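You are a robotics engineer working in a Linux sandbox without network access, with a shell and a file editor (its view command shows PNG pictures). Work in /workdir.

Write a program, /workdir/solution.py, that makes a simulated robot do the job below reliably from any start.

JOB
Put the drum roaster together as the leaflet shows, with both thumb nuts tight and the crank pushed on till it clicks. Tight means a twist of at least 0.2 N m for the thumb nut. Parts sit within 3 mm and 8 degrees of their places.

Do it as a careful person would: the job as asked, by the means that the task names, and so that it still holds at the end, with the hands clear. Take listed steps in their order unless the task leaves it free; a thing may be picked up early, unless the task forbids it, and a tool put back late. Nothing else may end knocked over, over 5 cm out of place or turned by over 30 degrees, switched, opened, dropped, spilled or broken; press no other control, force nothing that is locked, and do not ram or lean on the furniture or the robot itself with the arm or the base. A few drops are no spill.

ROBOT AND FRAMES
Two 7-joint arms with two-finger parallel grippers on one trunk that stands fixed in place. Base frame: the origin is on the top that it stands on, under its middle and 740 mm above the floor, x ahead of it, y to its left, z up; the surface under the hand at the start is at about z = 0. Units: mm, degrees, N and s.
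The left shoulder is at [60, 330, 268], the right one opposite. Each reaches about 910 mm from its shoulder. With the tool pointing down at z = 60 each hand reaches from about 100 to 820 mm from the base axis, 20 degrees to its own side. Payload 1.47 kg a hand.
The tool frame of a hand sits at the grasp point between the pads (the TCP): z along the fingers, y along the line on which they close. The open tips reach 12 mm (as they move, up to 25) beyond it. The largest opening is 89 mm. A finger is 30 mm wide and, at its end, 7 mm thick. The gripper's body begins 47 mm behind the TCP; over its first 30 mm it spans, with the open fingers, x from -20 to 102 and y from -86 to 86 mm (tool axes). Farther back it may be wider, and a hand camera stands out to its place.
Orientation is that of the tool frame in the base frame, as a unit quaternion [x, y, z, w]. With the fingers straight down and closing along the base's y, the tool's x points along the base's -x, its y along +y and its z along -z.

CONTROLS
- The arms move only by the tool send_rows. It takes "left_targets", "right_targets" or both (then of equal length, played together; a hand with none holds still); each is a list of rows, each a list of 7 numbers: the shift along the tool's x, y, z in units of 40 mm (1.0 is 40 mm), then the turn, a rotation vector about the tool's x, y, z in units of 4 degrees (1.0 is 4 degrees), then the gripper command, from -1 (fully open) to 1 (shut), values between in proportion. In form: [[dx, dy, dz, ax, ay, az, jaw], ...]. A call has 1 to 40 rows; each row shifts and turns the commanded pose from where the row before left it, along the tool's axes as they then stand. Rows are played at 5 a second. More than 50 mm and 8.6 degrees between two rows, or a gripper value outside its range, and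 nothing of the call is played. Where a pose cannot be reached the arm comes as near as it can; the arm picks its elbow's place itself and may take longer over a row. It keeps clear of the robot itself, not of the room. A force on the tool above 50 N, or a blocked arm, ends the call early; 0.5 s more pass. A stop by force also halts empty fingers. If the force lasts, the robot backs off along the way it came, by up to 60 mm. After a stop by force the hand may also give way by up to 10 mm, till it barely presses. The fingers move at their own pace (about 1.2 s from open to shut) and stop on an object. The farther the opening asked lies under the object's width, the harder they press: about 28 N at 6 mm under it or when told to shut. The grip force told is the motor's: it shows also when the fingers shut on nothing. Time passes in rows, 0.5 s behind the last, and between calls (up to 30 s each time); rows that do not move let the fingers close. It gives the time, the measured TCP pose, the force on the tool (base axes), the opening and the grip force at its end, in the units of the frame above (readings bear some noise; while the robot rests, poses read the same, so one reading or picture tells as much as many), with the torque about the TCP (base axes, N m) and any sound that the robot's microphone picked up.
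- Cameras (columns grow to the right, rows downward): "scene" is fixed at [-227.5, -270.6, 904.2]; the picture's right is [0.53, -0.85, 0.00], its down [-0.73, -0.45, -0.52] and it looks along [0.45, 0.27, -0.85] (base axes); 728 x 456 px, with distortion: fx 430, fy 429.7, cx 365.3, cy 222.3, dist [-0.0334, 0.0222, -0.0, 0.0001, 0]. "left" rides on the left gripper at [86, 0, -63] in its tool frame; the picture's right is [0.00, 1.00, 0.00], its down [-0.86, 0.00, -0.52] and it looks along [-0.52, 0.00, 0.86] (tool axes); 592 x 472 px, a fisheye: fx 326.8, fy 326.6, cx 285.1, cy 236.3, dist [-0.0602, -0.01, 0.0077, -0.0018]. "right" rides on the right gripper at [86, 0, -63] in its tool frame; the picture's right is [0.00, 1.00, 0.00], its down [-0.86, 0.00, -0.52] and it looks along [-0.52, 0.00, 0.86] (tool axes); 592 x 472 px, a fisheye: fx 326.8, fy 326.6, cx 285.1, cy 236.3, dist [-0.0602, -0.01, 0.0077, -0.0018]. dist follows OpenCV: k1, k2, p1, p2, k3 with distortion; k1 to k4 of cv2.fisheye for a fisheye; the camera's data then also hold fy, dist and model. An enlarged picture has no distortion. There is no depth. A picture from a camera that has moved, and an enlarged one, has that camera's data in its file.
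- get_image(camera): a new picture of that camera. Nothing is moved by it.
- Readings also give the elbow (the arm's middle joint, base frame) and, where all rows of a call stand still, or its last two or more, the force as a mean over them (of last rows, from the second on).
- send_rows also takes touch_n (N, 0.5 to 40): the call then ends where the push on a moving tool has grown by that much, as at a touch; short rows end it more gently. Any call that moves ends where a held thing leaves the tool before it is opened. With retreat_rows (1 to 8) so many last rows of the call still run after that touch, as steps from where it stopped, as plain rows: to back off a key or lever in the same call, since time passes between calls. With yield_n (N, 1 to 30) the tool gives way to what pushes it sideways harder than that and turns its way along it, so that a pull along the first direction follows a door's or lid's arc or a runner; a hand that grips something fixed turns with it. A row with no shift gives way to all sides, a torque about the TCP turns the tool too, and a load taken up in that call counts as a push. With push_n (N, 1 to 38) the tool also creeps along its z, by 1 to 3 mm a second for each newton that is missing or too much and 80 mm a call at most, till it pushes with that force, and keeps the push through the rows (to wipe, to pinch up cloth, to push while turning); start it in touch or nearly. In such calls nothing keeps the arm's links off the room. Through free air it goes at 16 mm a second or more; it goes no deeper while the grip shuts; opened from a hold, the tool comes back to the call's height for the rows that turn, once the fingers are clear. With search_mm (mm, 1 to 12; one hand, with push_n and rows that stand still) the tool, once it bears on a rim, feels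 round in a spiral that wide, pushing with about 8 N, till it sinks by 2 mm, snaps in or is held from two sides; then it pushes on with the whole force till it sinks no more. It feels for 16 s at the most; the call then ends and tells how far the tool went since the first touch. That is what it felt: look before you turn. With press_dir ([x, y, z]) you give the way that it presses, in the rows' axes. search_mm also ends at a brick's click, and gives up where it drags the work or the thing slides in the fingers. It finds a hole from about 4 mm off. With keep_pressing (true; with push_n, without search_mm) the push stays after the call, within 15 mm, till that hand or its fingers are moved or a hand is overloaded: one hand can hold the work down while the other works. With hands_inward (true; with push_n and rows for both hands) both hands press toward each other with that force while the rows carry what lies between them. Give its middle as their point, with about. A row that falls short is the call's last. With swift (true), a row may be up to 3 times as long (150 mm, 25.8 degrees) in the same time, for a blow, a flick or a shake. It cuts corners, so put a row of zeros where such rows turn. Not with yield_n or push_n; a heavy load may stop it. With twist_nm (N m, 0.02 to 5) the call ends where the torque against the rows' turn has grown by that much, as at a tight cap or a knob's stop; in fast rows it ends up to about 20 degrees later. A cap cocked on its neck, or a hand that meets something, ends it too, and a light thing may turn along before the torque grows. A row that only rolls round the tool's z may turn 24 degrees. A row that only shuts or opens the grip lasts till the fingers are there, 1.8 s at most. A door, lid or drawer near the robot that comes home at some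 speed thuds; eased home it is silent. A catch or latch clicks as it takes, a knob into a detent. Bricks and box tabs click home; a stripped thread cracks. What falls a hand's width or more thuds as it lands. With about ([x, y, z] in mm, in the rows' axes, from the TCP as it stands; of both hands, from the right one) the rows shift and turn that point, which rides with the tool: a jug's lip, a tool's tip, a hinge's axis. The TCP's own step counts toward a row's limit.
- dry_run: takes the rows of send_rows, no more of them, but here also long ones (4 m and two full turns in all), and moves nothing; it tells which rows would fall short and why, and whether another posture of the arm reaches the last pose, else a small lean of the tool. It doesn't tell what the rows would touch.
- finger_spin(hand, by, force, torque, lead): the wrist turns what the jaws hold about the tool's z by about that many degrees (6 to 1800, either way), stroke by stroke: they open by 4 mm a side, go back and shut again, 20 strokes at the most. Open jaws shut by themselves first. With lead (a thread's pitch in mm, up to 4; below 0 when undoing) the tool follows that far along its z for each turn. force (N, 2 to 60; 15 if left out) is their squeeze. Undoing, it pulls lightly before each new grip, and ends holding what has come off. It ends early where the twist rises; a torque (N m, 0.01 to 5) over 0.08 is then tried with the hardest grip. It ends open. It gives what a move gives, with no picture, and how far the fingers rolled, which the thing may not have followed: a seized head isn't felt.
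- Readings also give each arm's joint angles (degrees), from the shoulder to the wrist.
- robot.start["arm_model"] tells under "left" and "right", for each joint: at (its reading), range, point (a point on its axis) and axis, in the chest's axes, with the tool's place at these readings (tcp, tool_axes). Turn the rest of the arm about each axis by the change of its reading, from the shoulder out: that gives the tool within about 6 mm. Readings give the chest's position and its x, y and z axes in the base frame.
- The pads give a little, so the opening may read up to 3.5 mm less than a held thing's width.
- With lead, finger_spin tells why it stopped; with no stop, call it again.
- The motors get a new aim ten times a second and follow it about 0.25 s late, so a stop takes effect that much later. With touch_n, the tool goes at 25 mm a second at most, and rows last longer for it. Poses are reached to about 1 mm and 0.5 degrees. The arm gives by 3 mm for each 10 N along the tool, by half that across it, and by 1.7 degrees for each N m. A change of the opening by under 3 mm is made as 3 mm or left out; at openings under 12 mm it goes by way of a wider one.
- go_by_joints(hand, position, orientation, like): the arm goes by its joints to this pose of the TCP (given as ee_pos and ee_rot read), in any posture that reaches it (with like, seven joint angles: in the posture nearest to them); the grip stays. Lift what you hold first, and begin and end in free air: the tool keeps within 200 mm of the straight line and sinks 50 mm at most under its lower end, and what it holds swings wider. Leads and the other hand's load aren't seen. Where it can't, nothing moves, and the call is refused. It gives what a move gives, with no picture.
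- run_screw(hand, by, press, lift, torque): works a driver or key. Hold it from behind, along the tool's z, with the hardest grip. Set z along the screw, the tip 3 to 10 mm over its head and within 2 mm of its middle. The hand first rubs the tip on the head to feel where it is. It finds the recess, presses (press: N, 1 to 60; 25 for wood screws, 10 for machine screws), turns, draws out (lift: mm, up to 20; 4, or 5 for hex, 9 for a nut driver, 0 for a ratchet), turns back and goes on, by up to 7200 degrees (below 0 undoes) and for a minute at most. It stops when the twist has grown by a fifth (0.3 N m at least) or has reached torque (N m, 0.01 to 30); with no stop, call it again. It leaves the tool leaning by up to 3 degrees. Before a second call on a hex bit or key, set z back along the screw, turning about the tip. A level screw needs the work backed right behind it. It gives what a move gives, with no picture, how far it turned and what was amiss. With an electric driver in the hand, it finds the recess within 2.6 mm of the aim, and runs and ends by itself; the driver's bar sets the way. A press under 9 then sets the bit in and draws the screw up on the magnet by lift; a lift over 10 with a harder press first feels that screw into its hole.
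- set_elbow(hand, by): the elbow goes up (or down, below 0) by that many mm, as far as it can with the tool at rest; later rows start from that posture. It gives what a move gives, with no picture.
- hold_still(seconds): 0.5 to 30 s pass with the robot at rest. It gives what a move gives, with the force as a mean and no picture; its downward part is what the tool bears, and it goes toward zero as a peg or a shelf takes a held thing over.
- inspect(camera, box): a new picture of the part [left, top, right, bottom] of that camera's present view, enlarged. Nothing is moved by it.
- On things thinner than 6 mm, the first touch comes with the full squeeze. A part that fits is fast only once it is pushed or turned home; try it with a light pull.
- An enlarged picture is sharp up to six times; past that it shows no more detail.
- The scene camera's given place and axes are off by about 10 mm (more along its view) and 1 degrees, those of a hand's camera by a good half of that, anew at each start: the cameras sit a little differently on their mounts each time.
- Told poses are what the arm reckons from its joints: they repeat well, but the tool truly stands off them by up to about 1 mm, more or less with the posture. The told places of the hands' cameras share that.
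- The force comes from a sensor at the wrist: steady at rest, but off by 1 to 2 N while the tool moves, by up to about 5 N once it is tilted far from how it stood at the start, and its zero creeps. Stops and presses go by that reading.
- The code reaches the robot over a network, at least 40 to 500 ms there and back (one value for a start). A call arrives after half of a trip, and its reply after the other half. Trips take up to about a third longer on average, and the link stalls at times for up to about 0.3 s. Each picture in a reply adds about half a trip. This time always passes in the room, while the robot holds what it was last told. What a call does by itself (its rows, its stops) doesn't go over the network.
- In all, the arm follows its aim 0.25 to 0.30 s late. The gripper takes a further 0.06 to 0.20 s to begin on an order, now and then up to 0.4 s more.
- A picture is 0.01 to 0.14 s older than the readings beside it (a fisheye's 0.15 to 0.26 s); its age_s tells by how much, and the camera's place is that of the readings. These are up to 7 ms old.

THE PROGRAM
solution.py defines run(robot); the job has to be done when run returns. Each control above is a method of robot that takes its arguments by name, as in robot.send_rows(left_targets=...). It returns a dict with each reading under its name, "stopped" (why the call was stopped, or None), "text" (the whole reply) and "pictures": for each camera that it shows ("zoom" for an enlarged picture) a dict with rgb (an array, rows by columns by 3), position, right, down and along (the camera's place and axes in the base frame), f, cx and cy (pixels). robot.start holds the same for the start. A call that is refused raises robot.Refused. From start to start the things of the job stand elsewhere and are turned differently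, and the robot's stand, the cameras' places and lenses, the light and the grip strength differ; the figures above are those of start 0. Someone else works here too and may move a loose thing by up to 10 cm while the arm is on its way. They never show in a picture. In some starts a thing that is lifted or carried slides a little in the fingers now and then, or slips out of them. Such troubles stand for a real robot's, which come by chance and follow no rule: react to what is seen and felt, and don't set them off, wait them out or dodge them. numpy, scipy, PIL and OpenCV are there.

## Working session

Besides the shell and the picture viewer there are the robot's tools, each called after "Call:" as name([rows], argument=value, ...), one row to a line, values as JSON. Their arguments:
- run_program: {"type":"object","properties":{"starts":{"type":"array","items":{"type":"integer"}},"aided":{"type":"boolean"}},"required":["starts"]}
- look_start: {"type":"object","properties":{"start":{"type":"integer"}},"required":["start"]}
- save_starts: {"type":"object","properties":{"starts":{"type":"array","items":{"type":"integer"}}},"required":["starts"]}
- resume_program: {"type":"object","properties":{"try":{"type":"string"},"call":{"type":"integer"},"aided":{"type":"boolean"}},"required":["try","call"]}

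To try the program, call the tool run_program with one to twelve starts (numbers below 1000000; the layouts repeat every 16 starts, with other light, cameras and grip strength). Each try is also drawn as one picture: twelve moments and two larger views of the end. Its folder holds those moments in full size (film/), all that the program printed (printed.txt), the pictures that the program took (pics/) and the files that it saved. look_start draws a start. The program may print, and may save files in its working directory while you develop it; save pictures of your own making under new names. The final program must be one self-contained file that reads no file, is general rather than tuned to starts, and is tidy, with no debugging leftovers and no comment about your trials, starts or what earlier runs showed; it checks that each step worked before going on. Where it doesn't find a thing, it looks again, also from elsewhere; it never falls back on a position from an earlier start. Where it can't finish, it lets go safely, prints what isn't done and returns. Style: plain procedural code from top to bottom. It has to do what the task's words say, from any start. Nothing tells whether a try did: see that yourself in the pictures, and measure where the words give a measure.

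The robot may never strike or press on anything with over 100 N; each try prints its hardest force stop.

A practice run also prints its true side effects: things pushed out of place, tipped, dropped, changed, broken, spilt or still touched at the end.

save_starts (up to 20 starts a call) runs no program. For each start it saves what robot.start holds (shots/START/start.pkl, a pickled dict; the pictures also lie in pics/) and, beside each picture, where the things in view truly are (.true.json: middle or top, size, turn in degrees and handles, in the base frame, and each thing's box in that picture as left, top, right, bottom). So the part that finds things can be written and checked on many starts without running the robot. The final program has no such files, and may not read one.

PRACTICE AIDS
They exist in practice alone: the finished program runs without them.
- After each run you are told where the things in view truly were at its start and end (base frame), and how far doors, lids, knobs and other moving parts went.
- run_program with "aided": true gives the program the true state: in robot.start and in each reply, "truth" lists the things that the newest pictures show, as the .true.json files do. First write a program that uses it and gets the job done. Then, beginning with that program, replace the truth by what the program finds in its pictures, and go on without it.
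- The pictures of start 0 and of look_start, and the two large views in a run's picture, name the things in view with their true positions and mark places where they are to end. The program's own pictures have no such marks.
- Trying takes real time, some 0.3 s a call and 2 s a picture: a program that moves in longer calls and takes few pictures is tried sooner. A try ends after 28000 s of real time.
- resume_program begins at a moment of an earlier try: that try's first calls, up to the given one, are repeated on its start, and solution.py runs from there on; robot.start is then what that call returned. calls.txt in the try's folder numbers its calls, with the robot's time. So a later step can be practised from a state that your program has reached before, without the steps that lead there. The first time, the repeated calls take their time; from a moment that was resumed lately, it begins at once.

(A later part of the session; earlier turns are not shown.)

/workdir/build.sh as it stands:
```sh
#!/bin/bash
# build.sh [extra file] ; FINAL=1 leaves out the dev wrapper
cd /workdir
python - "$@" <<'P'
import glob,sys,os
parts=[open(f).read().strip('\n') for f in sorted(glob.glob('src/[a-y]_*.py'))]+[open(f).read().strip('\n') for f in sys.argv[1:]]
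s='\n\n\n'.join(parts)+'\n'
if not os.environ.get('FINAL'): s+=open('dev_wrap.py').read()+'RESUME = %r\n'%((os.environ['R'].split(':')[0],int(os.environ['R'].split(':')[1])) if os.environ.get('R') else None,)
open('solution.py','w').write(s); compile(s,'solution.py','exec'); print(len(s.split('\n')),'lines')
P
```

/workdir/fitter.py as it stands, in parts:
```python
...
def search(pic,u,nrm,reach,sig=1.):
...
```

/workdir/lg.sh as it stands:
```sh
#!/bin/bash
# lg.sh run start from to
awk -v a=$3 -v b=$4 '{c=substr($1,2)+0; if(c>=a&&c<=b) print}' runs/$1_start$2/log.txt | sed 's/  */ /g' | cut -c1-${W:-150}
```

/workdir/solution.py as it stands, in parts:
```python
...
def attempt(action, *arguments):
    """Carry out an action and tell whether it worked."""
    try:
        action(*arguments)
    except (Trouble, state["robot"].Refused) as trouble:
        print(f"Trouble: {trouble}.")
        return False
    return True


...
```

```bash
cd /workdir && cat src/d_arms.py
```

```text
# ---------------------------------------------------------------- the arms

def note(reply):
    state["reading"] = reply
    state["sounds"] = state.get("sounds", "") + str(reply.get("heard", ""))
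    return reply


def reading(hand, name):
    return np.array(state["reading"][f"{hand}_{name}"], float)


def tool_pose(hand):
    pose = frame(reading(hand, "ee_pos"))
    pose[:3, :3] = Rotation.from_quat(reading(hand, "ee_rot")).as_matrix()
    return pose


def opening_of(hand):
    return float(reading(hand, "grip_width"))


def joints_of(hand):
    return reading(hand, "joint angles")


def other(hand):
    return HANDS[hand == HANDS[0]]


def side_of(hand):
    return 1 if hand == "left" else -1


def bearing_of(hand, point):
    return np.degrees(np.arctan2(*(point - state["arms"][hand]["shoulder"])[1::-1]))


def downward(at=(0, 0, 0), yaw=0.0, lean=0.0):
    """A tool pose with the fingers down. Its camera is toward the robot at yaw 0, and a lean raises it."""
    return frame(at, ry=180 + lean, rz=yaw)


def arm_model(start, hand):
    model = {key: np.array(value, float) for key, value in start["arm_model"][hand].items()}
    model["tool"] = frame(model["tcp"])
    model["tool"][:3, :3] = Rotation.from_matrix(model["tool_axes"].T).as_matrix()
    model["chest"] = frame(start["chest position"])
    model["shoulder"] = transform(model["chest"], model["point"][1])
    return model


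def arm_frames(hand, joints):
    """The tool pose, a point on each joint's axis, and the axes, at the given joint angles."""
    model = state["arms"][hand]
    turn, shift, points, axes = AXES, model["chest"][:3, 3], [], []
    for point, axis, angle in zip(model["point"], model["axis"], np.radians(joints - model["at"])):
        points.append(turn @ point + shift)
        axes.append(turn @ axis)
        turn = turn @ cv2.Rodrigues(axis * angle)[0]
        shift = points[-1] - turn @ point
    pose = frame(shift)
    pose[:3, :3] = turn
    return pose @ model["tool"], np.array(points), np.array(axes)


def solve(hand, pose, joints, movable=(1, 1, 1, 1, 1, 1, 1)):
    """Joint angles near the given ones that put the tool at a pose; None if there are none within range."""
    for _ in range(30):
        tool, points, axes = arm_frames(hand, joints)
        error = np.r_[pose[:3, 3] - tool[:3, 3], 200 * cv2.Rodrigues(pose[:3, :3] @ tool[:3, :3].T)[0].ravel()]
        if np.linalg.norm(error) < 0.3:
            joints = np.r_[joints[:6], (joints[6] + 180) % 360 - 180]
            low, high = state["arms"][hand]["range"].T
            margin, bent = np.array([8, 5, 8, 4, 8, 5, 12]), joints[3] > 35 and joints[5] > 15
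            return joints if bent and (joints > low + margin).all() and (joints < high - margin).all() else None
        jacobian = np.c_[np.cross(axes, tool[:3, 3] - points), 200 * axes].T * movable
        step = np.degrees(jacobian.T @ np.linalg.solve(jacobian @ jacobian.T + 100 * np.eye(6), error))
        joints = joints + step * min(1, 25 / max(abs(step).max(), 1e-9))
    return None


def posture(hand, pose):
    """The elbow-up joint angles for a tool pose."""
    wrist = transform(pose, (0, 0, -200)) - state["arms"][hand]["shoulder"]
    bearing, yaw = np.degrees(np.arctan2([wrist[1], -pose[0, 1]], [wrist[0], pose[1, 1]]))
    sign = -side_of(hand)
    seed = np.array([sign * bearing, -10, 0, 120, 0, 60, (sign * (bearing - yaw)) % 360 - 180])
    return solve(hand, pose, seed, (1, 1, 0, 1, 1, 1, 1))


def arm_balls(hand, joints):
    """Balls (x, y, z, radius) that cover the base with the upper arm, the forearm, and the wrist."""
    tool, points, axes = arm_frames(hand, joints)
    shoulder, elbow, wrist = points[1], points[3], points[5]
    forearm = wrist + axes[4] * ((elbow - wrist) @ axes[4])

    def chain(a, b, radius):
        count = 2 + int(np.linalg.norm(b - a) / 35)
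        return np.c_[np.linspace(a, b, count), np.full(count, radius)]

    def wide(centre, axis, radius):
        return chain(centre - 45 * axis, centre + 45 * axis, radius)

    return (np.r_[chain(shoulder * (1, 1, 0), shoulder, 52), chain(shoulder, points[2], 55), wide(shoulder, axes[1], 55),
                  wide(0.7 * shoulder + 0.3 * points[2], axes[1], 55)],
            np.r_[wide(elbow, axes[3], 58), wide(0.7 * forearm + 0.3 * wrist, axes[3], 45), chain(forearm, wrist, 50)],
            np.r_[wide(wrist, axes[5], 45), chain(*transform(tool, [(0, 0, -170), (0, 0, -280)]), 45)])


# ---------------------------------------------------------------- keeping clear

ROOM = (-100, 900, -1000, 1000)


def ball_gap(a, b):
    return (cdist(a[:, :3], b[:, :3]) - a[:, 3:] - b[:, 3]).min()


def clutter_gaps(points):
    """The distances of points from where unknown things may be."""
    return map_coordinates(state["clutter"], (points - (ROOM[0], ROOM[2], 0)).T / 10, float, 1, "nearest") - 8


def parking(hand):
    """The posture in which an arm waits: as far to its own side as the walls leave room."""
    for bearing in side_of(hand) * np.array([45, 30, 15, 0, -15]):
        pose = frame(state["arms"][hand]["shoulder"], rz=bearing) @ downward((380, 0, 130), 180)
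        joints = posture(hand, pose)
        balls = np.concatenate(arm_balls(hand, joints)[1:])
        if (distances(state["walls"], balls[:, :3]) - balls[:, 3]).min() > 90:
            break
    return joints


def surroundings(hand, without=None, parked=False):
    """What a hand has to keep clear of: solids, points on their edges, and the other arm, as it is or parked."""
    things = [thing for thing in state["things"] if thing is not without]
    idle = other(hand)
    joints = parking(idle) if parked else joints_of(idle)
    fixed = state["walls"] + TRUNK["solids"] + solids_at(hand_shape(89), arm_frames(idle, joints)[0])
    fixed += [solid for thing in things if thing["kind"] == "leaflet" for solid in solids_of(thing)]
    balls = np.concatenate(arm_balls(idle, joints))
    balls[:, 3] += np.where(balls[:, 2] < 200, 16, 37)
    loose = [thing for thing in things if thing["kind"] != "leaflet"]
    return {"solids": [solid - (0, 0, 0, 8) for solid in fixed] + [s for thing in loose for s in solids_of(thing)],
            "points": np.concatenate([np.zeros((0, 3))] + [points_of(thing) for thing in loose]),
            "balls": balls}


def hand_clearance(tool, opening, scene, load=None):
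    """The least distance of the hand, and of the (kind, grip) that it holds, from what is around."""
    form = hand_shape(round(opening))
    points, solids = transform(tool, form["skin"]), solids_at(form, tool)
    least = points[form["skin"][:, 2] < -30, 2].min() if points[:, 2].min() > 0.5 else -1
    if load:
        carried = transform(tool @ load[1], SHAPES[load[0]]["edges"][:, :3])
        points, solids = np.r_[points, carried], solids + solids_at(SHAPES[load[0]], tool @ load[1])
        least = min(least, carried[:, 2].min(), (cdist(points[::4], scene["balls"][:, :3]) - scene["balls"][:, 3]).min() + 6)
    centre = transform(tool, (0, 0, -40))
    reach = np.linalg.norm(points - centre, axis=1).max() + 30
    near = [s for s, d in zip(scene["solids"], per_solid(scene["solids"], centre[None])[:, 0]) if d < reach]
    corners = scene["points"][np.linalg.norm(scene["points"] - centre, axis=1) < reach]
    return min(least, distances(near, points).min(), distances(solids, corners).min(initial=1e3), clutter_gaps(points).min())


def arm_clearance(hand, joints, opening, scene):
    """The least distance of the arm from its surroundings, and of the hand from both arms."""
    upper, fore, wrist = arm_balls(hand, joints)
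    balls = np.r_[upper[upper[:, 2] > 200], fore, wrist]
    skin = transform(arm_frames(hand, joints)[0], hand_shape(round(opening))["skin"][::3])
    skin = np.c_[skin, np.zeros(len(skin))]
    return min((np.minimum(distances(scene["solids"], balls[:, :3]), clutter_gaps(balls[:, :3])) - balls[:, 3]).min(),
               ball_gap(np.r_[balls, skin], scene["balls"]), ball_gap(np.r_[wrist, skin], upper) - 8)


def clearance(hand, joints, opening, scene, load=None):
    return min(hand_clearance(arm_frames(hand, joints)[0], opening, scene, load),
               arm_clearance(hand, joints, opening, scene))


def line_clearance(hand, poses, opening, scene, load=None):
    """The clearance along poses that the hand passes from the elbow-up posture at the first; -99 if out of reach."""
    joints, least = posture(hand, poses[0]), 1e3
    for pose in poses:
        joints = None if joints is None else solve(hand, pose, joints)
        if joints is None or least < -2:
            return -99.0
        least = min(least, clearance(hand, joints, opening, scene, load))
    return least


# ---------------------------------------------------------------- moving

def send(hand, rows, **options):
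    for first in range(0, len(rows), 40):
        reply = note(state["robot"].send_rows(**{f"{hand}_targets": rows[first:first + 40]}, **options))
        if reply["stopped"]:
            break
    return reply["stopped"]


def still_rows(hand, count):
    return [[0.0] * 6 + [state["jaw"][hand]]] * count


def rows_to(hand, goal, step):
    start = tool_pose(hand)
    turn, shift = untwist(inverse(start) @ goal)[3:], goal[:3, 3] - start[:3, 3]
    count = int(np.ceil(max(1, np.linalg.norm(shift) / step, np.linalg.norm(turn) / min(7, step / 2))))
    axes = [(start @ twist(np.r_[0, 0, 0, turn * i / count]))[:3, :3] for i in range(count)]
    return [np.r_[shift @ a / 40 / count, turn / 4 / count, state["jaw"][hand]].tolist() for a in axes]


def glide(hand, goal, step=25):
    """Move in a straight line through free air."""
    stopped = send(hand, rows_to(hand, goal, step) + still_rows(hand, 2))
    if stopped or gap(tool_pose(hand), goal)[0] > 8:
        raise Trouble(f"the {hand} hand did not get through: {stopped or 'out of reach'}")


def settle(hand, goal, step=15):
    """Move to a pose, unless the hand is there, and correct what is left of the error."""
    for _ in range(3):
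        error = untwist(inverse(tool_pose(hand)) @ goal)
        if abs(error[:3]).max() < 0.65 and abs(error[3:]).max() < 0.4:
            break
        glide(hand, tool_pose(hand) @ twist(error * (1 if abs(error).max() > 1.5 else 0.6)), step)


def feel(hand, goal, force, step=4):
    """Move in a straight line until the hand touches something. Tells whether it did."""
    stopped = send(hand, rows_to(hand, goal, step) + still_rows(hand, 1), touch_n=force)
    if stopped and "left the tool" in stopped:
        raise Trouble(f"a part has slipped out of the {hand} hand")
    return bool(stopped)


def set_opening(hand, width):
    state["jaw"][hand] = float(np.clip(1 - width / 44.5, -1, 1))
    send(hand, still_rows(hand, 3))


def go_to(hand, pose, joints):
    reply = note(state["robot"].go_by_joints(hand=hand, position=pose[:3, 3].tolist(), like=joints.tolist(),
                                             orientation=Rotation.from_matrix(pose[:3, :3]).as_quat().tolist()))
    if reply["stopped"]:
        raise Trouble(f"the {hand} hand was stopped: {reply['stopped']}")


def relax(hand):
    """Make the arm aim at the pose that it is in, so that it presses on nothing."""
    attempt(go_to, hand, tool_pose(hand), joints_of(hand))


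def joint_path(start, end):
    return np.linspace(start, end, 2 + int(abs((end - start) * (2, 2, 1, 2, 1, 1, 0.6)).max() / 6))


def overhead(hand, pose):
    """A pose above the given one and well away from the arm's own base."""
    outward = (pose[:3, 3] - state["arms"][hand]["shoulder"]) * (1, 1, 0)
    radius = np.linalg.norm(outward)
    return shifted(pose, outward * (np.clip(radius, 260, 600) / radius - 1) + (0, 0, max(0, 270 - pose[2, 3])))


def route(hand, goal, load=None, without=None):
    """Postures by which the hand gets to a pose with room to spare; None if there are none."""
    scene, opening, here = surroundings(hand, without), opening_of(hand), joints_of(hand)
    there = posture(hand, goal)
    if there is None:
        return None
    rise, fall = (solve(hand, overhead(hand, pose), q) for pose, q in ((tool_pose(hand), here), (goal, there)))
    middle = posture(hand, downward((330, side_of(hand) * 230, 340), 180))
    at_ends = min(clearance(hand, q, opening, scene, load) - 2 for q in (here, there))
    best, most_room = None, min(8, at_ends)
    for stops in ([], [rise], [fall], [rise, fall], [rise, middle, fall], [middle, fall], [rise, middle], [middle]):
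        if any(q is None for q in stops):
            continue
        stops, room = [here] + stops + [there], 1e3
        for q in np.concatenate([joint_path(a, b)[1:] for a, b in zip(stops, stops[1:])]):
            room = min(room, clearance(hand, q, opening, scene, load))
            if room <= most_room:
                break
        else:
            best, most_room = stops, room + 1
            if room >= min(25, at_ends):
                break
    return best and [q for a, b in zip(best, best[1:]) for q in np.linspace(a, b, 2 + int(abs(b - a)[0] / 75))[1:]]


def travel(hand, goal, load=None, without=None):
    """Go to a pose by the joints. Where that is refused for a hand that leans low, go the same way in straight steps."""
    stops = route(hand, goal, load, without)
    if stops is None:
        raise Trouble(f"no free way for the {hand} hand")
    for joints in stops:
        pose = goal if joints is stops[-1] else arm_frames(hand, joints)[0]
        try:
            if max(gap(tool_pose(hand), pose)) > 1.5:
                go_to(hand, pose, joints)
        except state["robot"].Refused:
            if max(pose[2, 2], tool_pose(hand)[2, 2]) < -0.9:
                raise
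            for step in [arm_frames(hand, q)[0] for q in joint_path(joints_of(hand), joints)[3:-1:3]] + [pose]:
                glide(hand, step)
    send(hand, still_rows(hand, 2))


def park(hand):
    pose = arm_frames(hand, parking(hand))[0]
    if gap(tool_pose(hand), pose)[0] > 20:
        travel(hand, pose)


def look_at(hand, point, distance, yaws, leans):
    """Point a hand's camera at a place from the first free direction of those given. Tells whether it could."""
    scene, lens = surroundings(hand), state["lens"][hand]
    focus = transform(inverse(lens["tool"]) @ lens["told"], (0, 0, distance))
    for yaw, lean in itertools.product(yaws, leans):
        pose = downward(point, yaw, lean) @ frame(-focus)
        if line_clearance(hand, [pose], opening_of(hand), scene) > 25 and attempt(travel, hand, pose):
            return True
    return False
```

```bash
cd /workdir && cat src/f_handling.py
```

```text
# ---------------------------------------------------------------- choosing grasps
# A hold is a spot between the fingertips in the part's frame, the hand's yaws there and the part's width.
# A grasp is the tool's pose in the part's frame, that width, and the part's axis that is to point up afterwards.

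ALL_ROUND = np.arange(0, 360, 20)
SYMMETRY = {"pan": (0, 180), "cap": (0, 180), "burner": ALL_ROUND, "ring": ALL_ROUND, "nut": ALL_ROUND}
FITTING_HOLDS = {
    "pan": [((0, 0, 4.5), (90,), 50)],
    "burner": [((0, 0, 12), (90,), 42)],
    "ring": [((0, 0, 3.5), (90,), 34.8)],
    "screen": [((0, 11.7, 70), (0, 180), 2.6)],
    "drum": [((69, 0, -5.5), (180,), 22), ((-69, 0, -5.5), (0,), 22)],
    "cap": [((0, 0, 2.5), (180,), 54)],
    "nut": [((0, 0, 3.5), (90,), 25)],
    "crank": [((23.5, 0, -8.5), (0, 180), 22)],
}
OTHER_HOLDS = {
    "pan": [((x, 0, 3), (0, 180), 58) for x in (0, 25)] + [((53.8, 0, 5), (90, 270), 2.4)],
    "screen": [((x, 11.7, 70), (0, 180), 2.6) for x in (-35, 35)] + [((x, -8, 70), (90, 270), 2.6) for x in (-60.7, 60.7)],
    "cap": [((0, 0, 2.5), (90,), 16)],
    "crank": [((30, 54, -8.5), (0, 180), 21), ((10.5, 0, -8.5), (90, 270), 21), ((30, 54, -8.5), (90, 270), 58)],
}
TOPPLED_HOLDS = {  # a point between the fingers, the part's axis along which they close, and its width there
    "pan": [((x, 0, 9), 1, 58) for x in (-30, 30)] + [((x, 0, 21.5), 0, 2.4) for x in (-53.6, 53.6)],
    "burner": [((0, 0, 17), 1, 42)],
    "ring": [((0, 0, 9), 1, 34.8)],
    "screen": [((x, -9, 70), 0, 2.6) for x in (-60.5, 60.5)],
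    "cap": [((0, 0, 7), 1, 54)] + [((0, y, 7), 0, 16) for y in (-16, 16)],
    "nut": [((0, 0, 9), 1, 25)],
    "crank": [((35, 54, 0), 1, 21)],
}
HOVER, PLAY = 70.0, 12.0


def toppled(thing):
    """The crank can be fitted from either of its flat sides; the other parts have to be upright."""
    side = upward(thing)[2]
    return side == 0 or side < 0 and thing["kind"] != "crank"


def upright_grasps(thing, holds, lean):
    """Grasps of an upright part, with the low corner of the fingertips close to each hold's spot."""
    up, corner = upward(thing), 12 * np.clip(lean / 30, -1, 1)
    lift = (15 - abs(corner)) * np.sin(np.radians(abs(lean)))
    return [(np.diag([1, 1, up[2], 1]) @ raised(downward(spot, yaw, lean), lift) @ frame((corner, 0, -tip_depth(width)))
             @ np.diag([1, up[2], 1, 1]), width, up) for spot, yaws, width in holds for yaw in yaws]


def toppled_grasps(thing, lean, turning):
    """Grasps of a toppled part. For turning it by a quarter, the fingertips stay off the bench before and after."""
    kind, up, grasps = thing["kind"], upward(thing), []
    cos, sin = np.cos(np.radians(lean)), np.sin(np.radians(abs(lean)))
    for (point, axis, width), sign in itertools.product(TOPPLED_HOLDS[kind], (1, -1)):
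        aside = sign * np.cross(AXES[axis], up)
        if aside.any() and (aside[2] > up[2] or not turning):
            plane = np.c_[up, aside]
            floors = ((SHAPES[kind]["edges"][:, :3] - point) @ plane).min(0) + (1.5, -1.5 if turning else -99)
            tip = point + plane @ np.maximum((-8 * cos, -8 * sin), floors + (15 * sin, 15 * cos))
            x, z = np.copysign(1, lean) * plane @ (sin, -cos), plane @ (-cos, -sin)
            tool = np.r_[np.c_[x, np.cross(z, x), z, tip - tip_depth(width) * z], [(0, 0, 0, 1)]]
            grasps.append((tool, width, aside if turning else up))
    return grasps


def load_of(plan):
    return plan["thing"]["kind"], plan["grip"]


def pick_clearance(plan, pose, scene):
    """How much room there is to come down on a part at a pose, and to lift it."""
    hand, opening = plan["hand"], plan["width"] + PLAY
    poses = [pose @ inverse(plan["grip"]) @ frame((0, 0, -back)) for back in np.linspace(HOVER, 0, 4)]
    least = hand_clearance(poses[-1], opening, scene)
    if least > 1:
        least = line_clearance(hand, poses, opening, scene)
    if least > 1:
        least = min(least, *[hand_clearance(p, plan["width"], scene, load_of(plan)) + 4 for p in poses[:-1]])
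    return least


def by_merit(plans, bonus=0):
    return sorted((plan | {"merit": plan["merit"] + bonus} for plan in plans), key=lambda plan: -plan["merit"])


def plans_for(thing, grasps, seat=None):
    """The ways to pick a part up, roomiest first. With a seat, only those in which the hand can reach that too."""
    form, plans = SHAPES[thing["kind"]], []
    spins = SYMMETRY.get(thing["kind"], (0,)) if upward(thing)[2] else (0,)
    for hand in HANDS:
        scene = surroundings(hand, thing, parked=True)
        for tool, width, up in grasps:
            fingers = solids_at(hand_shape(round(width + PLAY)), tool)
            if seat is None and distances(fingers, form["edges"][:, :3]).min() < 0.8:
                continue
            if seat is not None and any(posture(hand, raised(seat @ tool, z)) is None for z in (0, 100)):
                continue
            for spin in spins:
                plan = {"thing": thing, "hand": hand, "grip": inverse(tool), "tool": tool, "width": width, "up": up,
                        "origin": thing["pose"] @ frame(rz=spin)}
                room = pick_clearance(plan, plan["origin"], scene)
                if room > 2:
                    joints = posture(hand, plan["origin"] @ tool)
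                    strain = 99 if joints is None else abs(joints[3] - 135) / 15 + max(0, abs(joints[6]) - 110) / 20
                    failures = sum(h == hand and max(gap(p, plan["origin"] @ tool)) < 12 for h, p in state["tried"])
                    plans.append(plan | {"merit": min(room, 15) - strain - 8 * failures})
    return by_merit(plans)


def useful_plans(thing, seat):
    """The ways to pick a part up that suit its seat or, if it has toppled, that turn it."""
    if toppled(thing):
        return by_merit(plans_for(thing, toppled_grasps(thing, 60, True) + toppled_grasps(thing, -30, True)), 3)
    seat = seat @ frame(rx=90 - 90 * upward(thing)[2])
    grasps = upright_grasps(thing, FITTING_HOLDS[thing["kind"]], 0)
    return [plan | {"seat": seat} for plan in plans_for(thing, grasps, state["stand"]["pose"] @ seat)]


def any_plans(thing, enough):
    """Ways to pick a part up in any hold, with the hand leaning no more than it must."""
    holds, plans = FITTING_HOLDS[thing["kind"]] + OTHER_HOLDS.get(thing["kind"], []), []
    for lean in (0, 15, -15, 25, -25, 35, 45, 55):
        if not any(plan["merit"] > enough for plan in plans):
            grasps = toppled_grasps(thing, lean, False) if toppled(thing) else upright_grasps(thing, holds, lean)
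            plans += by_merit(plans_for(thing, grasps), -abs(lean) / 8)
    return by_merit(plans)


def open_poses(plan, up):
    """Poses on the bench for a part with the given axis up, with plenty of room around them, nearest first."""
    thing, shoulder = plan["thing"], state["arms"][plan["hand"]]["shoulder"]
    tilted = plan["origin"][:3, :3] @ up
    turn = np.cross(tilted, AXES[2]) * angle_between(tilted, AXES[2]) / max(np.hypot(*tilted[:2]), 1e-9)
    lying = thing | {"pose": grounded(thing["kind"], twist(np.r_[0, 0, 0, turn]) @ plan["origin"])}
    middle = middle_of(lying) * (1, 1, 0)
    size = np.linalg.norm((points_of(lying) - middle)[:, :2], axis=1).max()
    places = level_grid((110, *kit_area()[1:]), 3, 24).reshape(-1, 3)
    solids = [solid for o in state["things"] if o is not thing for solid in solids_of(o)]
    room = np.min([distances(solids, places), distances(solids, places + (0, 0, 50)), clutter_gaps(places)], 0)
    places = places[(room > size + 25) & (abs(np.linalg.norm((places - shoulder)[:, :2], axis=1) - 425) < 175)]
    places = sorted(places, key=lambda place: np.linalg.norm(place - plan["origin"][:3, 3]))
    return [frame((*place[:2], 0), rz=turn) @ shifted(lying["pose"], -middle)
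            for place in places[:30] + places[30::6] for turn in (0, 45, -45, 90, -90, 135, -135, 180)]


def better_place(plan, seat):
    """A pose on the bench where a held part can be put down and then taken in a useful way; None if there is none."""
    thing = plan["thing"]
    pose, present = thing["pose"], state["things"]
    scene, places = surroundings(plan["hand"], thing, parked=True), open_poses(plan, plan["up"])
    state["things"] = present + [{"kind": kind, "pose": seat_of(kind)} for kind in ("screen", "drum") if loose(kind)]
    try:
        for place in places:
            thing["pose"] = place
            if pick_clearance(plan, raised(place, 3), scene) > 11 and any(p["merit"] > 8 for p in useful_plans(thing, seat)):
                return place
    finally:
        thing["pose"], state["things"] = pose, present
    return None


def first_workable(plans, seat):
    """The first plan that leads to the seat or to a better place on the bench; None if there is none."""
    for plan in plans:
        if "seat" in plan:
            return plan
        place = better_place(plan, seat)
        if place is not None:
            return plan | {"place": place}
    return None


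def choose_plan(things, seat):
    """A useful way to pick one of the parts up, or else one to move it to a better place first."""
    useful = by_merit([plan for thing in things for plan in useful_plans(thing, seat)[:5]])
    plan = first_workable([plan for plan in useful if plan["merit"] > 0], seat)
    if plan is None:
        moves = [plan for thing in things if thing["kind"] != "drum" for plan in any_plans(thing, 9)[:6]]
        plan = first_workable(by_merit([plan for plan in useful if plan["merit"] <= 0] + by_merit(moves, -2)), seat)
    if plan is None:
        forget(things[0])
        raise Trouble(f"there is no room to grasp the {things[0]['kind']}")
    return plan


# ---------------------------------------------------------------- picking up and putting down

def blockers_for(thing):
    return [solid for o in state["things"] if o is not thing and gap(o["pose"], thing["pose"])[0] < 350
            for solid in solids_of(o)]


def sight(hand, thing, slack):
    """Measure closely where a part stands, within slack mm of where it was."""
    view = close_view(hand, points_of(thing), slack + 6)
    pose, support = on_bench(thing, [view], slack, blockers_for(thing))
    print("  sight", thing["kind"], untwist(inverse(thing["pose"]) @ pose).round(2), round(support, 2))
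    if support < 0.38:
        raise Trouble(f"the {thing['kind']} is not where it was")
    thing["pose"] = pose


def take_hold(plan):
    hand, thing, width = plan["hand"], plan["thing"], plan["width"]

    def tool(back):
        return thing["pose"] @ plan["tool"] @ frame((0, 0, -back))

    state["tried"].append((hand, tool(0)))
    park(other(hand))
    set_opening(hand, width + PLAY)
    travel(hand, tool(HOVER))
    state["plan"] = plan
    for back, slack in ((25, 9), (0, 3)):
        sight(hand, thing, slack)
        if feel(hand, tool(back), 6, 5) or gap(tool_pose(hand), tool(back))[0] > 3:
            raise Trouble(f"the fingers did not get to the {thing['kind']}")
    if thing["kind"] == "drum":
        glide(hand, tool(0) @ frame((-4, 0, 0)), 1.5)  # up to its end face, so that the fingers pass the post's pins
    set_opening(hand, 0)
    if not max(width - 3.5, 0.5) < opening_of(hand) < width + 2:
        raise Trouble(f"the {thing['kind']} was not grasped properly")
    grip = inverse(plan["tool"])
    plan.update(held=True, grip=shifted(grip, (inverse(tool_pose(hand)) @ thing["pose"] - grip)[:3, 3] * (1, 0, 1)))


def pick_up(plan):
    hand, plan["thing"]["pose"] = plan["hand"], plan["origin"]
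    take_hold(plan)
    start, plan["origin"] = tool_pose(hand), plan["thing"]["pose"]
    glide(hand, raised(start, 8), 4)
    glide(hand, start @ frame((0, 0, -HOVER)), 15)
    check_grip(plan)


def holding(plan):
    return plan.get("held") and opening_of(plan["hand"]) > plan["width"] / 4


def measure_grip(plan, view=None):
    """Measure how the part sits in the hand, where it may have slid. Tells whether it was seen there."""
    hand, thing = plan["hand"], plan["thing"]
    kind, tool = thing["kind"], tool_pose(hand)
    thing["pose"] = tool @ plan["grip"]
    views, blockers = [view or close_view(hand, points_of(thing), 16)], blockers_for(thing)
    pads = tool @ frame((0, 0, tip_depth(plan["width"]) - 6), rx=90)
    pose, support = fit(kind, thing["pose"], views, (0.7, 0.5, 0.5, 0.5, 1, 1.5), (2, 1.2, 0.8, 0.5), blockers, pads)
    turns = span(24 if support > 0.3 else 90, 3)
    slid = match(kind, thing["pose"], views, (span(12, 1.5), span(12, 1.5), [0]), turns, blockers, pads)
    slid, slid_support = fit(kind, slid, views, (2, 2, 0.5, 0.5, 1, 3), (2, 1.2, 0.8, 0.5), blockers, pads)
    print("  grip", kind, untwist(inverse(pads) @ pose @ inverse(thing["pose"]) @ pads).round(2), round(support, 2), untwist(inverse(pads) @ slid @ inverse(thing["pose"]) @ pads).round(1), round(slid_support, 2))
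    if slid_support > support + 0.08:
        pose, support = slid, slid_support
    if support > 0.35:
        thing["pose"], plan["grip"] = pose, inverse(tool) @ pose
    return support > 0.35


def check_grip(plan, view=None):
    kind = plan["thing"]["kind"]
    if not holding(plan) or not measure_grip(plan, view):
        raise Trouble(f"the {kind} has slipped")
    if max(gap(inverse(plan["grip"]), plan["tool"])) > 12:
        raise Trouble(f"the {kind} has slid too far in the fingers")


def let_go(plan, back):
    hand, plan["held"] = plan["hand"], False
    set_opening(hand, opening_of(hand) + 5)
    glide(hand, tool_pose(hand) @ frame((0, 0, -back)), 15)


def put_down(plan, place):
    hand, thing = plan["hand"], plan["thing"]
    travel(hand, raised(place, 3) @ inverse(plan["grip"]) @ frame((0, 0, -HOVER)), load_of(plan), thing)
    measure_grip(plan)
    tool = place @ inverse(plan["grip"])
    if not feel(hand, raised(tool, 6), 6, 5):
        feel(hand, raised(tool, -8), 3, 1)
    if not holding(plan):
        raise Trouble(f"the {thing['kind']} has slipped")
    thing["pose"] = place
    let_go(plan, HOVER)
    sight(hand, thing, 6)
    state["plan"] = None


def set_aside(plan):
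    """Put a held part back where it came from, or else on an open place. Tells whether it stands there."""
    places = open_poses(plan, upward({"pose": plan["origin"]}))
    return any(holding(plan) and attempt(put_down, plan, place) for place in [plan["origin"]] + places[::19])


def back_off(hand):
    """Open the fingers a little and draw the hand back till it is clear of everything."""
    set_opening(hand, opening_of(hand) + 5)
    for _ in range(4):
        if tool_pose(hand)[2, 3] < 130 or hand_clearance(tool_pose(hand), opening_of(hand), surroundings(hand)) < 15:
            glide(hand, tool_pose(hand) @ frame((0, 0, -40)), 15)
```

```bash
cd /workdir && cat src/g_job.py x_slip.py dr.py
```

```text
# ---------------------------------------------------------------- the assembly

AXIS = POST_TOP + 0.5
STEPS = [  # the part, its seat on the stand, how far from that it starts to engage, and from how high it comes
    ("pan", frame(), 7, 150),
    ("burner", frame((0, 0, 3)), 7, 140),
    ("ring", frame((0, 0, 36)), 10, 115),
    ("screen", frame((0, 43.3, 0)), 16, 90),
    ("drum", frame((0, 0, AXIS)), 16, 90),
    ("cap", frame((-POST_X, 0, POST_TOP), rz=180), 28.5, 70),
    ("cap", frame((POST_X, 0, POST_TOP)), 28.5, 70),
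    ("nut", frame((-POST_X, PIN_Y, POST_TOP + 14), rz=-90), 14.5, 60),
    ("nut", frame((POST_X, PIN_Y, POST_TOP + 14), rz=90), 14.5, 60),
    ("crank", frame((101, 0, AXIS)), 18, 50),
]
SEATED_FORMS = {"crank": "hub"}  # the crank's arm swings down once it is let go
SETBACKS = 14


def steps_left():
    return STEPS[sum("seated" in thing for thing in state["things"]):]


def seat_of(kind):
    return state["stand"]["pose"] @ next(step[1] for step in STEPS if step[0] == kind)


def seat_tool(plan, seat, offset):
    return state["stand"]["pose"] @ frame(offset) @ seat @ inverse(plan["grip"])


def offset_from(plan, seat):
    return (inverse(state["stand"]["pose"]) @ tool_pose(plan["hand"]) @ plan["grip"] - seat)[:3, 3]


def along_stand(hand, offset):
    return shifted(tool_pose(hand), state["stand"]["pose"][:3, :3] @ offset)


def line_up(plan, seat, offset):
    """Bring the held part to an offset from its seat, and measure it and the stand in one picture."""
    hand, thing, stand = plan["hand"], plan["thing"], state["stand"]
    if gap(tool_pose(hand), seat_tool(plan, seat, offset))[0] > 3:
        glide(hand, seat_tool(plan, seat, offset), 15)
    thing["pose"] = tool_pose(hand) @ plan["grip"]
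    view = close_view(hand, np.r_[points_of(thing), points_of(thing | {"pose": stand["pose"] @ seat})], 25)
    check_grip(plan, view)
    pose, support = fit("stand", stand[hand], [view], (0.7, 0.7, 0.5, 0.01, 0.01, 0.1), (2, 1.2, 0.8, 0.5),
                        blockers_for(stand), stand[hand] @ frame(seat[:3, 3]))
    print("  stand", untwist(inverse(stand[hand]) @ pose).round(2), round(support, 2))
    stand["pose"] = pose if support > 0.3 else stand[hand]


def slide_in(plan, seat, entry, way=AXES[2], stop=0.0, gently=False):
    """Feel the held part onto its seat against the given way, till it is at most stop mm short of it.

    Where it catches, the hand feels round for the opening or, if it has to be gentle, steps aside.
    """
    hand = plan["hand"]

    def short():
        return offset_from(plan, seat) @ way - stop

    for _ in range(3):
        line_up(plan, seat, way * (entry + 14))
        settle(hand, seat_tool(plan, seat, way * (entry + 3)))
        before, unloaded = [np.inf], reading(hand, "wrist_force")
        for force, step in [(3, 1)] * 5 if gently else [(6, 2)] + [(12, 1)] * 7:
            before.append(short())
            feel(hand, along_stand(hand, -way * (short() + 4)), force, step)
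            print("  felt", offset_from(plan, seat))
            if gently and short() > 2:
                push = (reading(hand, "wrist_force") - unloaded)[:2]
                glide(hand, shifted(tool_pose(hand), (*push / max(1, np.linalg.norm(push)), 2)), 2)
            elif short() > max(2, before[-2] - 1.5):
                press = tool_pose(hand)[:3, :3].T @ state["stand"]["pose"][:3, :3] @ -way
                send(hand, still_rows(hand, 3), push_n=10, search_mm=3, press_dir=press.tolist())
                relax(hand)
                print("  searched", offset_from(plan, seat))
            if short() < 2:
                measure_grip(plan)
                break
        print("  seated", offset_from(plan, seat))
        if short() < 2.5 and holding(plan):
            return
        glide(hand, along_stand(hand, way * (entry + 14 - stop - short())), 4)
    raise Trouble(f"the {plan['thing']['kind']} does not go onto its seat")


def lay_drum(plan, seat, entry):
    """The hubs go down between the posts till the fingertips, which reach just under the axis, meet a post."""
    under_axis = tip_depth(plan["width"]) - inverse(plan["grip"])[2, 3]
    slide_in(plan, seat, entry, stop=max(0, under_axis), gently=True)


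def screw_on(plan, seat, entry):
    hand = plan["hand"]
    if offset_from(plan, seat)[2] > 8:
        slide_in(plan, seat, entry, stop=6.5)
    height = offset_from(plan, seat) * AXES[2]
    plan.update(held=False, grip=inverse(plan["tool"]))
    if max(gap(tool_pose(hand), seat_tool(plan, seat, height))) > 1.8:
        set_opening(hand, plan["width"] + PLAY)
        settle(hand, seat_tool(plan, seat, height))
    for _ in range(6):
        stopped = note(state["robot"].finger_spin(hand=hand, by=1800, lead=1.0, torque=0.24))["stopped"]
        print("  spun", offset_from(plan, seat))
        if stopped and "torque" not in stopped:
            raise Trouble(f"the nut could not be run down: {stopped}")
        if stopped and offset_from(plan, seat)[2] < 3:
            note(state["robot"].finger_spin(hand=hand, by=90, lead=1.0, torque=0.4))
            return
    raise Trouble("the nut does not come tight")


def push_on(plan, seat, entry):
    hand, state["sounds"] = plan["hand"], ""
    if offset_from(plan, seat)[0] > 8:
        slide_in(plan, seat, entry, AXES[0], stop=2.5)
    for force in (22, 32, 40, 40):
        if not clicked():
            feel(hand, along_stand(hand, (-15, 0, 0)), force, 0.7)
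            print("  pushed", offset_from(plan, seat))
    if not clicked():
        glide(hand, along_stand(hand, (entry + 18, 0, 0)), 3)
        raise Trouble("the crank does not click")


def clicked():
    return "snap" in state["sounds"] or "click" in state["sounds"]


def in_place(plan, pose):
    distance, angle = gap(state["stand"]["pose"] @ plan["seat"], pose)
    return distance < 3.5 and angle < 6


def finish(plan):
    """Bring a held part home, let it go, and check that it sits in its place."""
    (kind, _, entry, height), thing = steps_left()[0], plan["thing"]
    {"drum": lay_drum, "nut": screw_on, "crank": push_on}.get(kind, slide_in)(plan, plan["seat"], entry)
    thing.update(kind=SEATED_FORMS.get(kind, kind), pose=state["stand"]["pose"] @ plan["seat"])
    plan["home"] = True
    let_go(plan, height)
    view = close_view(plan["hand"], points_of(thing))
    pose, support = fit(thing["kind"], thing["pose"], [view], (1.5, 1.5, 1.5, 2, 2, 2), blockers=blockers_for(thing))
    print("  inspect", kind, untwist(inverse(thing["pose"]) @ pose).round(2), round(support, 2))
    if support < 0.4 or not in_place(plan, pose):
        raise Trouble(f"the {kind} does not sit in its place")
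    thing["seated"], state["plan"] = True, None


def fetch(kind, seat):
    """Pick a part up in the way that its seat needs, after moving or turning it where that is necessary."""
    for _ in range(7):
        if not loose(kind):
            search_for(kind)
        plan = choose_plan(loose(kind), seat)
        print(kind, plan["hand"], plan["width"], round(plan["merit"]), "place" in plan and (plan["place"][:3, 3], plan["up"]))
        was_toppled = toppled(plan["thing"])
        pick_up(plan)
        if "seat" in plan:
            return plan
        put_down(plan, plan["place"])
        if was_toppled:
            forget(plan["thing"])
            examine(kind, middle_of(plan["thing"]))
        snapshot()
    raise Trouble(f"the {kind} cannot be taken in the way that its seat needs")


def free_hemmed_in():
    """Move the small parts that the screen and the drum, once they are on the stand, would put out of reach."""
    for thing in loose("cap") + loose("nut") + loose("crank"):
        present, seat = state["things"], inverse(state["stand"]["pose"]) @ seat_of(thing["kind"])
        state["things"] = [o | {"pose": seat_of(o["kind"])} if o["kind"] in ("screen", "drum") else o for o in present]
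        later = max([plan["merit"] for plan in any_plans(thing, 0)], default=-99)
        state["things"] = present
        plan = first_workable(any_plans(thing, 9)[:6], seat) if later <= 0 else None
        print("later", thing["kind"], round(later), plan and round(plan["merit"]))
        if plan and plan["merit"] > later + 2:
            pick_up(plan)
            put_down(plan, plan["place"])


def next_step():
    kind, seat, entry, height = steps_left()[0]
    if kind == "screen":
        free_hemmed_in()
    plan = fetch(kind, seat)
    hand, above = plan["hand"], ((entry + 14) * (kind == "crank"), 0, height)
    state["stand"]["pose"] = state["stand"][hand]
    travel(hand, seat_tool(plan, plan["seat"], above), load_of(plan), plan["thing"])
    line_up(plan, plan["seat"], above)
    finish(plan)


def found_on_seat(plan):
    """Look from two sides whether a part that is no longer held is on its seat, or on the way into it."""
    (kind, _, entry, _), thing = steps_left()[0], plan["thing"]
    seated = {"kind": SEATED_FORMS.get(kind, kind), "pose": state["stand"]["pose"] @ plan["seat"]}
    if np.linalg.norm((seated["pose"] - thing["pose"])[:2, 3]) > 40:
        return False
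    views, blockers = views_of(middle_of(seated), 240, points_of(seated)), blockers_for(thing)
    shifts = [span(3, 1.5)] * 3
    shifts[0 if kind == "crank" else 2] = np.arange(0, entry + 4, 1.5)
    pose = match(seated["kind"], seated["pose"], views, shifts, [0], blockers)
    pose, support = fit(seated["kind"], pose, views, (2, 2, 2, 4, 4, 3), blockers=blockers)
    print("on seat", kind, untwist(inverse(seated["pose"]) @ pose).round(2), round(support, 2))
    if support > 0.42:
        thing.update(seated, pose=pose)
    return support > 0.42


def release(plan):
    """Put down what is still in the hand, and draw the hand back. Tells whether the part's place is known."""
    hand, thing = plan["hand"], plan["thing"]
    send(hand, still_rows(hand, 5))
    if holding(plan) and set_aside(plan):
        return True
    if holding(plan):
        attempt(feel, hand, raised(tool_pose(hand), -tool_pose(hand)[2, 3]), 4)
    if plan.get("held"):
        thing["pose"], plan["held"] = tool_pose(hand) @ plan["grip"], False
    attempt(back_off, hand)
    return False


def recover(plan):
    """After trouble with a part: free the hand and find the part again. If it is on its seat, go on from there."""
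    kind, thing, state["plan"] = steps_left()[0][0], plan["thing"], None
    if release(plan):
        return
    if "seat" not in plan or not found_on_seat(plan):
        forget(thing)
        search_for(kind if "seat" in plan else thing["kind"])
    elif in_place(plan, thing["pose"]) and (plan.get("home") or kind not in ("nut", "crank")):
        thing["seated"] = True
    else:
        state["plan"] = plan
        take_hold(plan)
        finish(plan)


def run(robot):
    setbacks = 0 if attempt(begin, robot) else SETBACKS
    while steps_left() and setbacks < SETBACKS:
        snapshot()
        setbacks += not (attempt(recover, state["plan"]) if state["plan"] else attempt(next_step))
    if state["plan"]:
        attempt(release, state["plan"])
    for hand in HANDS:
        attempt(park, hand)
    if steps_left():
        print("Not done:", ", ".join(step[0] for step in steps_left()))
_line_up = line_up
def line_up(plan, seat, offset):
    _line_up(plan, seat, offset)
    n = len(steps_left()); kind, _, entry, height = steps_left()[0]
    rng = np.random.default_rng(int(abs(state["lens"]["left"]["tool"][0, 3]) * 10) + n)
    if n in state.setdefault("dropped", set()) or kind == "drum" and rng.random() < 0.5:
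        return
    state["dropped"].add(n)
    hand = plan["hand"]
    low = 0 if kind == "crank" else entry + 8
    z = rng.uniform(low, height)
    jitter = rng.normal(0, 1.5, 2)
    glide(hand, seat_tool(plan, seat, (offset[0] + jitter[0], jitter[1], z)), 15)
    print("DROP", kind, round(z))
    set_opening(hand, plan["width"] + 12)
    if kind != "screen" and z > 25: set_opening(hand, 0)
    plan["thing"]["pose"], plan["held"] = tool_pose(hand) @ plan["grip"], False
    raise Trouble("dropped")
_search_for = search_for
_level_grid = level_grid
def level_grid(area, level, cell):
    g = _level_grid(area, level, cell)
    return g[:0] if cell == 260 else g
def run(robot):
    begin(robot)
    fails = {}
    while steps_left():
        snapshot()
        n = len(steps_left())
        if not (attempt(recover, state["plan"]) if state["plan"] else attempt(next_step)):
            fails[n] = fails.get(n, 0) + 1
            if fails[n] >= 3 and not state["plan"] or fails[n] > 5:
                print("GIVEUP", steps_left()[0][0], [(t["centre"], t["tilt"]) for t in CALLS[1] if t["name"].endswith(steps_left()[0][0])])
                if state["plan"]: attempt(release, state["plan"]); state["plan"] = None
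                state["things"].append({"kind": "spline", "pose": frame((900, 900, 0)), "seated": True})
import sys,glob,re,numpy as np
for d in sorted(glob.glob(f'runs/{sys.argv[1]}_start*/')):
    print('\n==',d,end=''); S=None; last=None
    for l in open(d+'log.txt'):
        c=l[1:].split(' ')[0]; b=l.split('] ',1)[-1].strip()
        if ' mount ' in l:
            v=list(map(float,b.split('[')[1].split(']')[0].split())); S=v[6:10]
        if b.startswith('DROP'): kind=b.split()[1]; print(f'\n[{c}] {b[5:]}:',end=' '); last=1
        elif b.startswith('TRUTH') and last and b.split(' [')[0].endswith(kind):
            p=eval(b[b.index('['):b.index(']')+1]); a=np.radians(S[3]); dx,dy=p[0]-S[0],p[1]-S[1]
            last=f"@({dx*np.cos(a)+dy*np.sin(a):.0f},{dy*np.cos(a)-dx*np.sin(a):.0f},{p[2]:.0f}) t{b.split()[-1]}"
        elif re.match('examine|on seat|Trouble|GIVEUP|inspect|Traceback',b) and 'dropped' not in b:
            if isinstance(last,str): print(last,end=' '); last=None
            if b.startswith('examine'): print('ex',*b.split()[-2:],end='; ')
            elif b.startswith('on seat'): print('seat',b.split()[-1],end='; ')
            elif b.startswith('inspect'): print('insp',b.split()[-1],end='; ')
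            elif b.startswith('GIVEUP'): print('GIVEUP',end='; ')
            else: print(f'[{c}]',b[9:].replace('the ','')[:44],end='; ')
print()
```

```bash
cd /workdir && cp -r src src_v2 && python - <<'P'
import glob,re
for f in sorted(glob.glob('src/*.py')):
    L=open(f).read().split('\n'); out=[]
    for l in L:
        if re.search(r'\bprint\(|snapshot\(\)',l) and 'Trouble: ' not in l and 'Not done' not in l and not l.endswith('# dev'):
            l+='  # dev'
        out.append(l)
    open(f,'w').write('\n'.join(out))
s=open('build.sh').read()
s=s.replace("if not os.environ.get('FINAL'):","if os.environ.get('FINAL'): s='\\n'.join(l for l in s.split('\\n') if not l.endswith('# dev'))\nelse:")
open('build.sh','w').write(s)
P
FINAL=1 ./build.sh; grep -n "print\|snapshot" solution.py; W=190 ./lg.sh 024 37 716 745
```

```text
1746 lines
31:        print(f"Trouble: {trouble}.")
1745:        print("Not done:", ", ".join(step[0] for step in steps_left()))
[716 1398] . go_b l 0 [454.6, 305.0, 91.3] F [-0.5, -0.4, -0.7] T [0.0, -0.08, 0.04] w 37.2 [ -1 1 -8 143 45 45 56] [ -9 1 0 143 45 45 56]
[717 1400] . send l 2 [454.5, 304.6, 91.3] F [-0.5, -0.3, -0.8] T [-0.02, -0.09, 0.04] w 37.2 
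[718 1401] sight nut [ 0.37 -0.17 -0.11 -0. -0.02 0. ] 0.82
[719 1401] . send l 10 {'touch_n': 6} [458.4, 282.9, 52.4] F [-1.0, 0.3, -0.5] T [-0.08, -0.15, 0.08] w 37.2 
[720 1404] sight nut [-0.8 0.42 0.19 -0.02 -0. 0. ] 0.83
[721 1404] . send l 7 {'touch_n': 6} [460.3, 269.0, 30.3] F [-0.9, -0.3, -0.7] T [-0.02, -0.14, 0.07] w 37.2 
[722 1409] TRUTH thumb nut [462.0, 258.0, 8.0] -48.0 178
[722 1409] . send l 3 [460.8, 269.9, 31.2] F [-1.4, 0.5, 1.7] T [-0.07, -0.06, 0.04] w 24.0 
[723 1410] TRUTH thumb nut [466.0, 249.0, 7.0] -55.0 180
[723 1410] . send l 5 [461.2, 269.3, 37.3] F [-0.7, 0.0, -0.9] T [-0.07, -0.11, 0.05] w 0.0 stopped in row 3 (left hand): the held thing left the tool; the commanded pose is now the measured
[723 1410] Trouble: the left hand did not get through: stopped in row 3 (left hand): the held thing left the tool; the commanded pose is now the measured one.
[723 1410] SNAP
[724 1412] . send l 5 [460.9, 269.3, 37.2] F [-0.6, -0.2, -0.8] T [-0.04, -0.09, 0.04] w 0.0 
[725 1413] . send l 3 [460.9, 269.3, 37.1] F [-0.7, -0.3, -1.0] T [-0.03, -0.12, 0.06] w 4.0 
[726 1415] . send l 5 [457.9, 289.4, 71.2] F [-0.6, 0.0, -0.8] T [-0.06, -0.1, 0.04] w 4.0 
[727 1417] . send l 5 [454.5, 308.8, 106.6] F [-0.7, 0.0, -0.7] T [-0.05, -0.11, 0.05] w 4.0 
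[728 1418] . send l 5 [451.3, 328.7, 140.7] F [-0.5, -0.1, -0.7] T [-0.04, -0.09, 0.04] w 4.0 
[729 1421] . send l 3 [451.3, 328.6, 140.4] F [-0.6, -0.1, -0.5] T [-0.02, -0.1, 0.04] w 88.8 
[730 1425] . go_b l 0 [466.6, 248.4, 265.3] F [-0.5, 0.3, -0.1] T [-0.04, -0.07, 0.02] w 88.8 [ 5 -18 -2 132 20 59 -77] [ 2 -18 0 133 22 59 -78]
[731 1426] . send l 2 [466.6, 248.5, 264.9] F [-0.6, 0.3, -0.1] T [-0.04, -0.09, 0.03] w 88.8 
[733 1430] . go_b l 0 [469.2, 264.6, 264.3] F [1.0, 1.3, 0.7] T [-0.21, 0.17, 0.0] w 88.8 [ 16 -18 2 132 -21 60 77] [ 18 -18 0 133 -22 59 78]
[734 1431] . send l 2 [469.1, 264.7, 264.2] F [1.2, 1.3, 0.7] T [-0.22, 0.2, 0.01] w 88.8 
[735 1431] nut 0 [466.5 250. -0.4 -0. 0. 0. ] 1.76 0.59
[735 1431] nut 180 [ 466.4 249.9 13.9 0. -180. -0. ] 1.69 0.48
[735 1431] nut 90 [462.2 238.2 11.9 -84.6 -57.9 -84.7] 1.6 0.35
[735 1431] nut 90 [462.9 262.2 11.9 82.2 -59.9 82.2] 1.59 0.34
[735 1431] nut 90 [249.9 32.9 12. -7.5 -89.8 -7.5] 1.42 0.21
[735 1431] nut 90 [302.4 18.9 18. 117.1 -19.4 117.1] 1.4 0.31
[736 1435] . send l 3 [469.1, 264.7, 264.2] F [1.2, 1.3, 0.9] T [-0.22, 0.2, 0.01] w 88.8 
[737 1439] . go_b l 0 [462.3, 263.3, 153.2] F [-0.4, 0.0, -0.3] T [-0.01, -0.07, 0.03] w 88.8 [ 5 -10 -3 144 28 42 -89] [ 2 -10 0 144 28 42 -89]
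[738 1440] . send l 2 [462.5, 263.3, 153.4] F [-0.4, 0.2, -0.4] T [-0.04, -0.07, 0.02] w 88.8 
[740 1445] . go_b l 0 [457.6, 240.3, 153.8] F [1.0, 1.5, 0.6] T [-0.23, 0.16, 0.0] w 88.8 [ 18 -10 2 143 -27 42 89] [ 20 -10 0 144 -28 42 89]
[741 1446] . send l 2 [457.5, 240.3, 153.7] F [1.0, 1.4, 0.6] T [-0.23, 0.16, 0.0] w 88.8 
[742 1446] recognise nut 0 0.4 22
[742 1446] recognise nut 180 0.59 83
[742 1446] recognise nut 180 0.59 64
[742 1446] examine nut [467. 250. 7.] [ 0. 0. -1.] 0 83
[742 1446] SNAP
[742 1446] nut left 25 17 (array([399.98, 351.61, 12. ]), array([-1., 0., 0.]))
[743 1462] . send l 3 [457.5, 240.3, 153.7] F [1.0, 1.5, 0.7] T [-0.24, 0.17, 0.0] w 37.2 
[744 1464] . go_b l 0 [489.3, 290.7, 90.9] F [-0.8, -0.9, -0.3] T [0.09, -0.1, -0.01] w 36.8 [ -5 17 -1 120 27 64 37] [ -6 17 0 120 27 64 38]
[745 1466] . send l 2 [489.6, 290.6, 91.2] F [-0.7, -1.1, -0.7] T [0.09, -0.08, -0.01] w 37.2 
```

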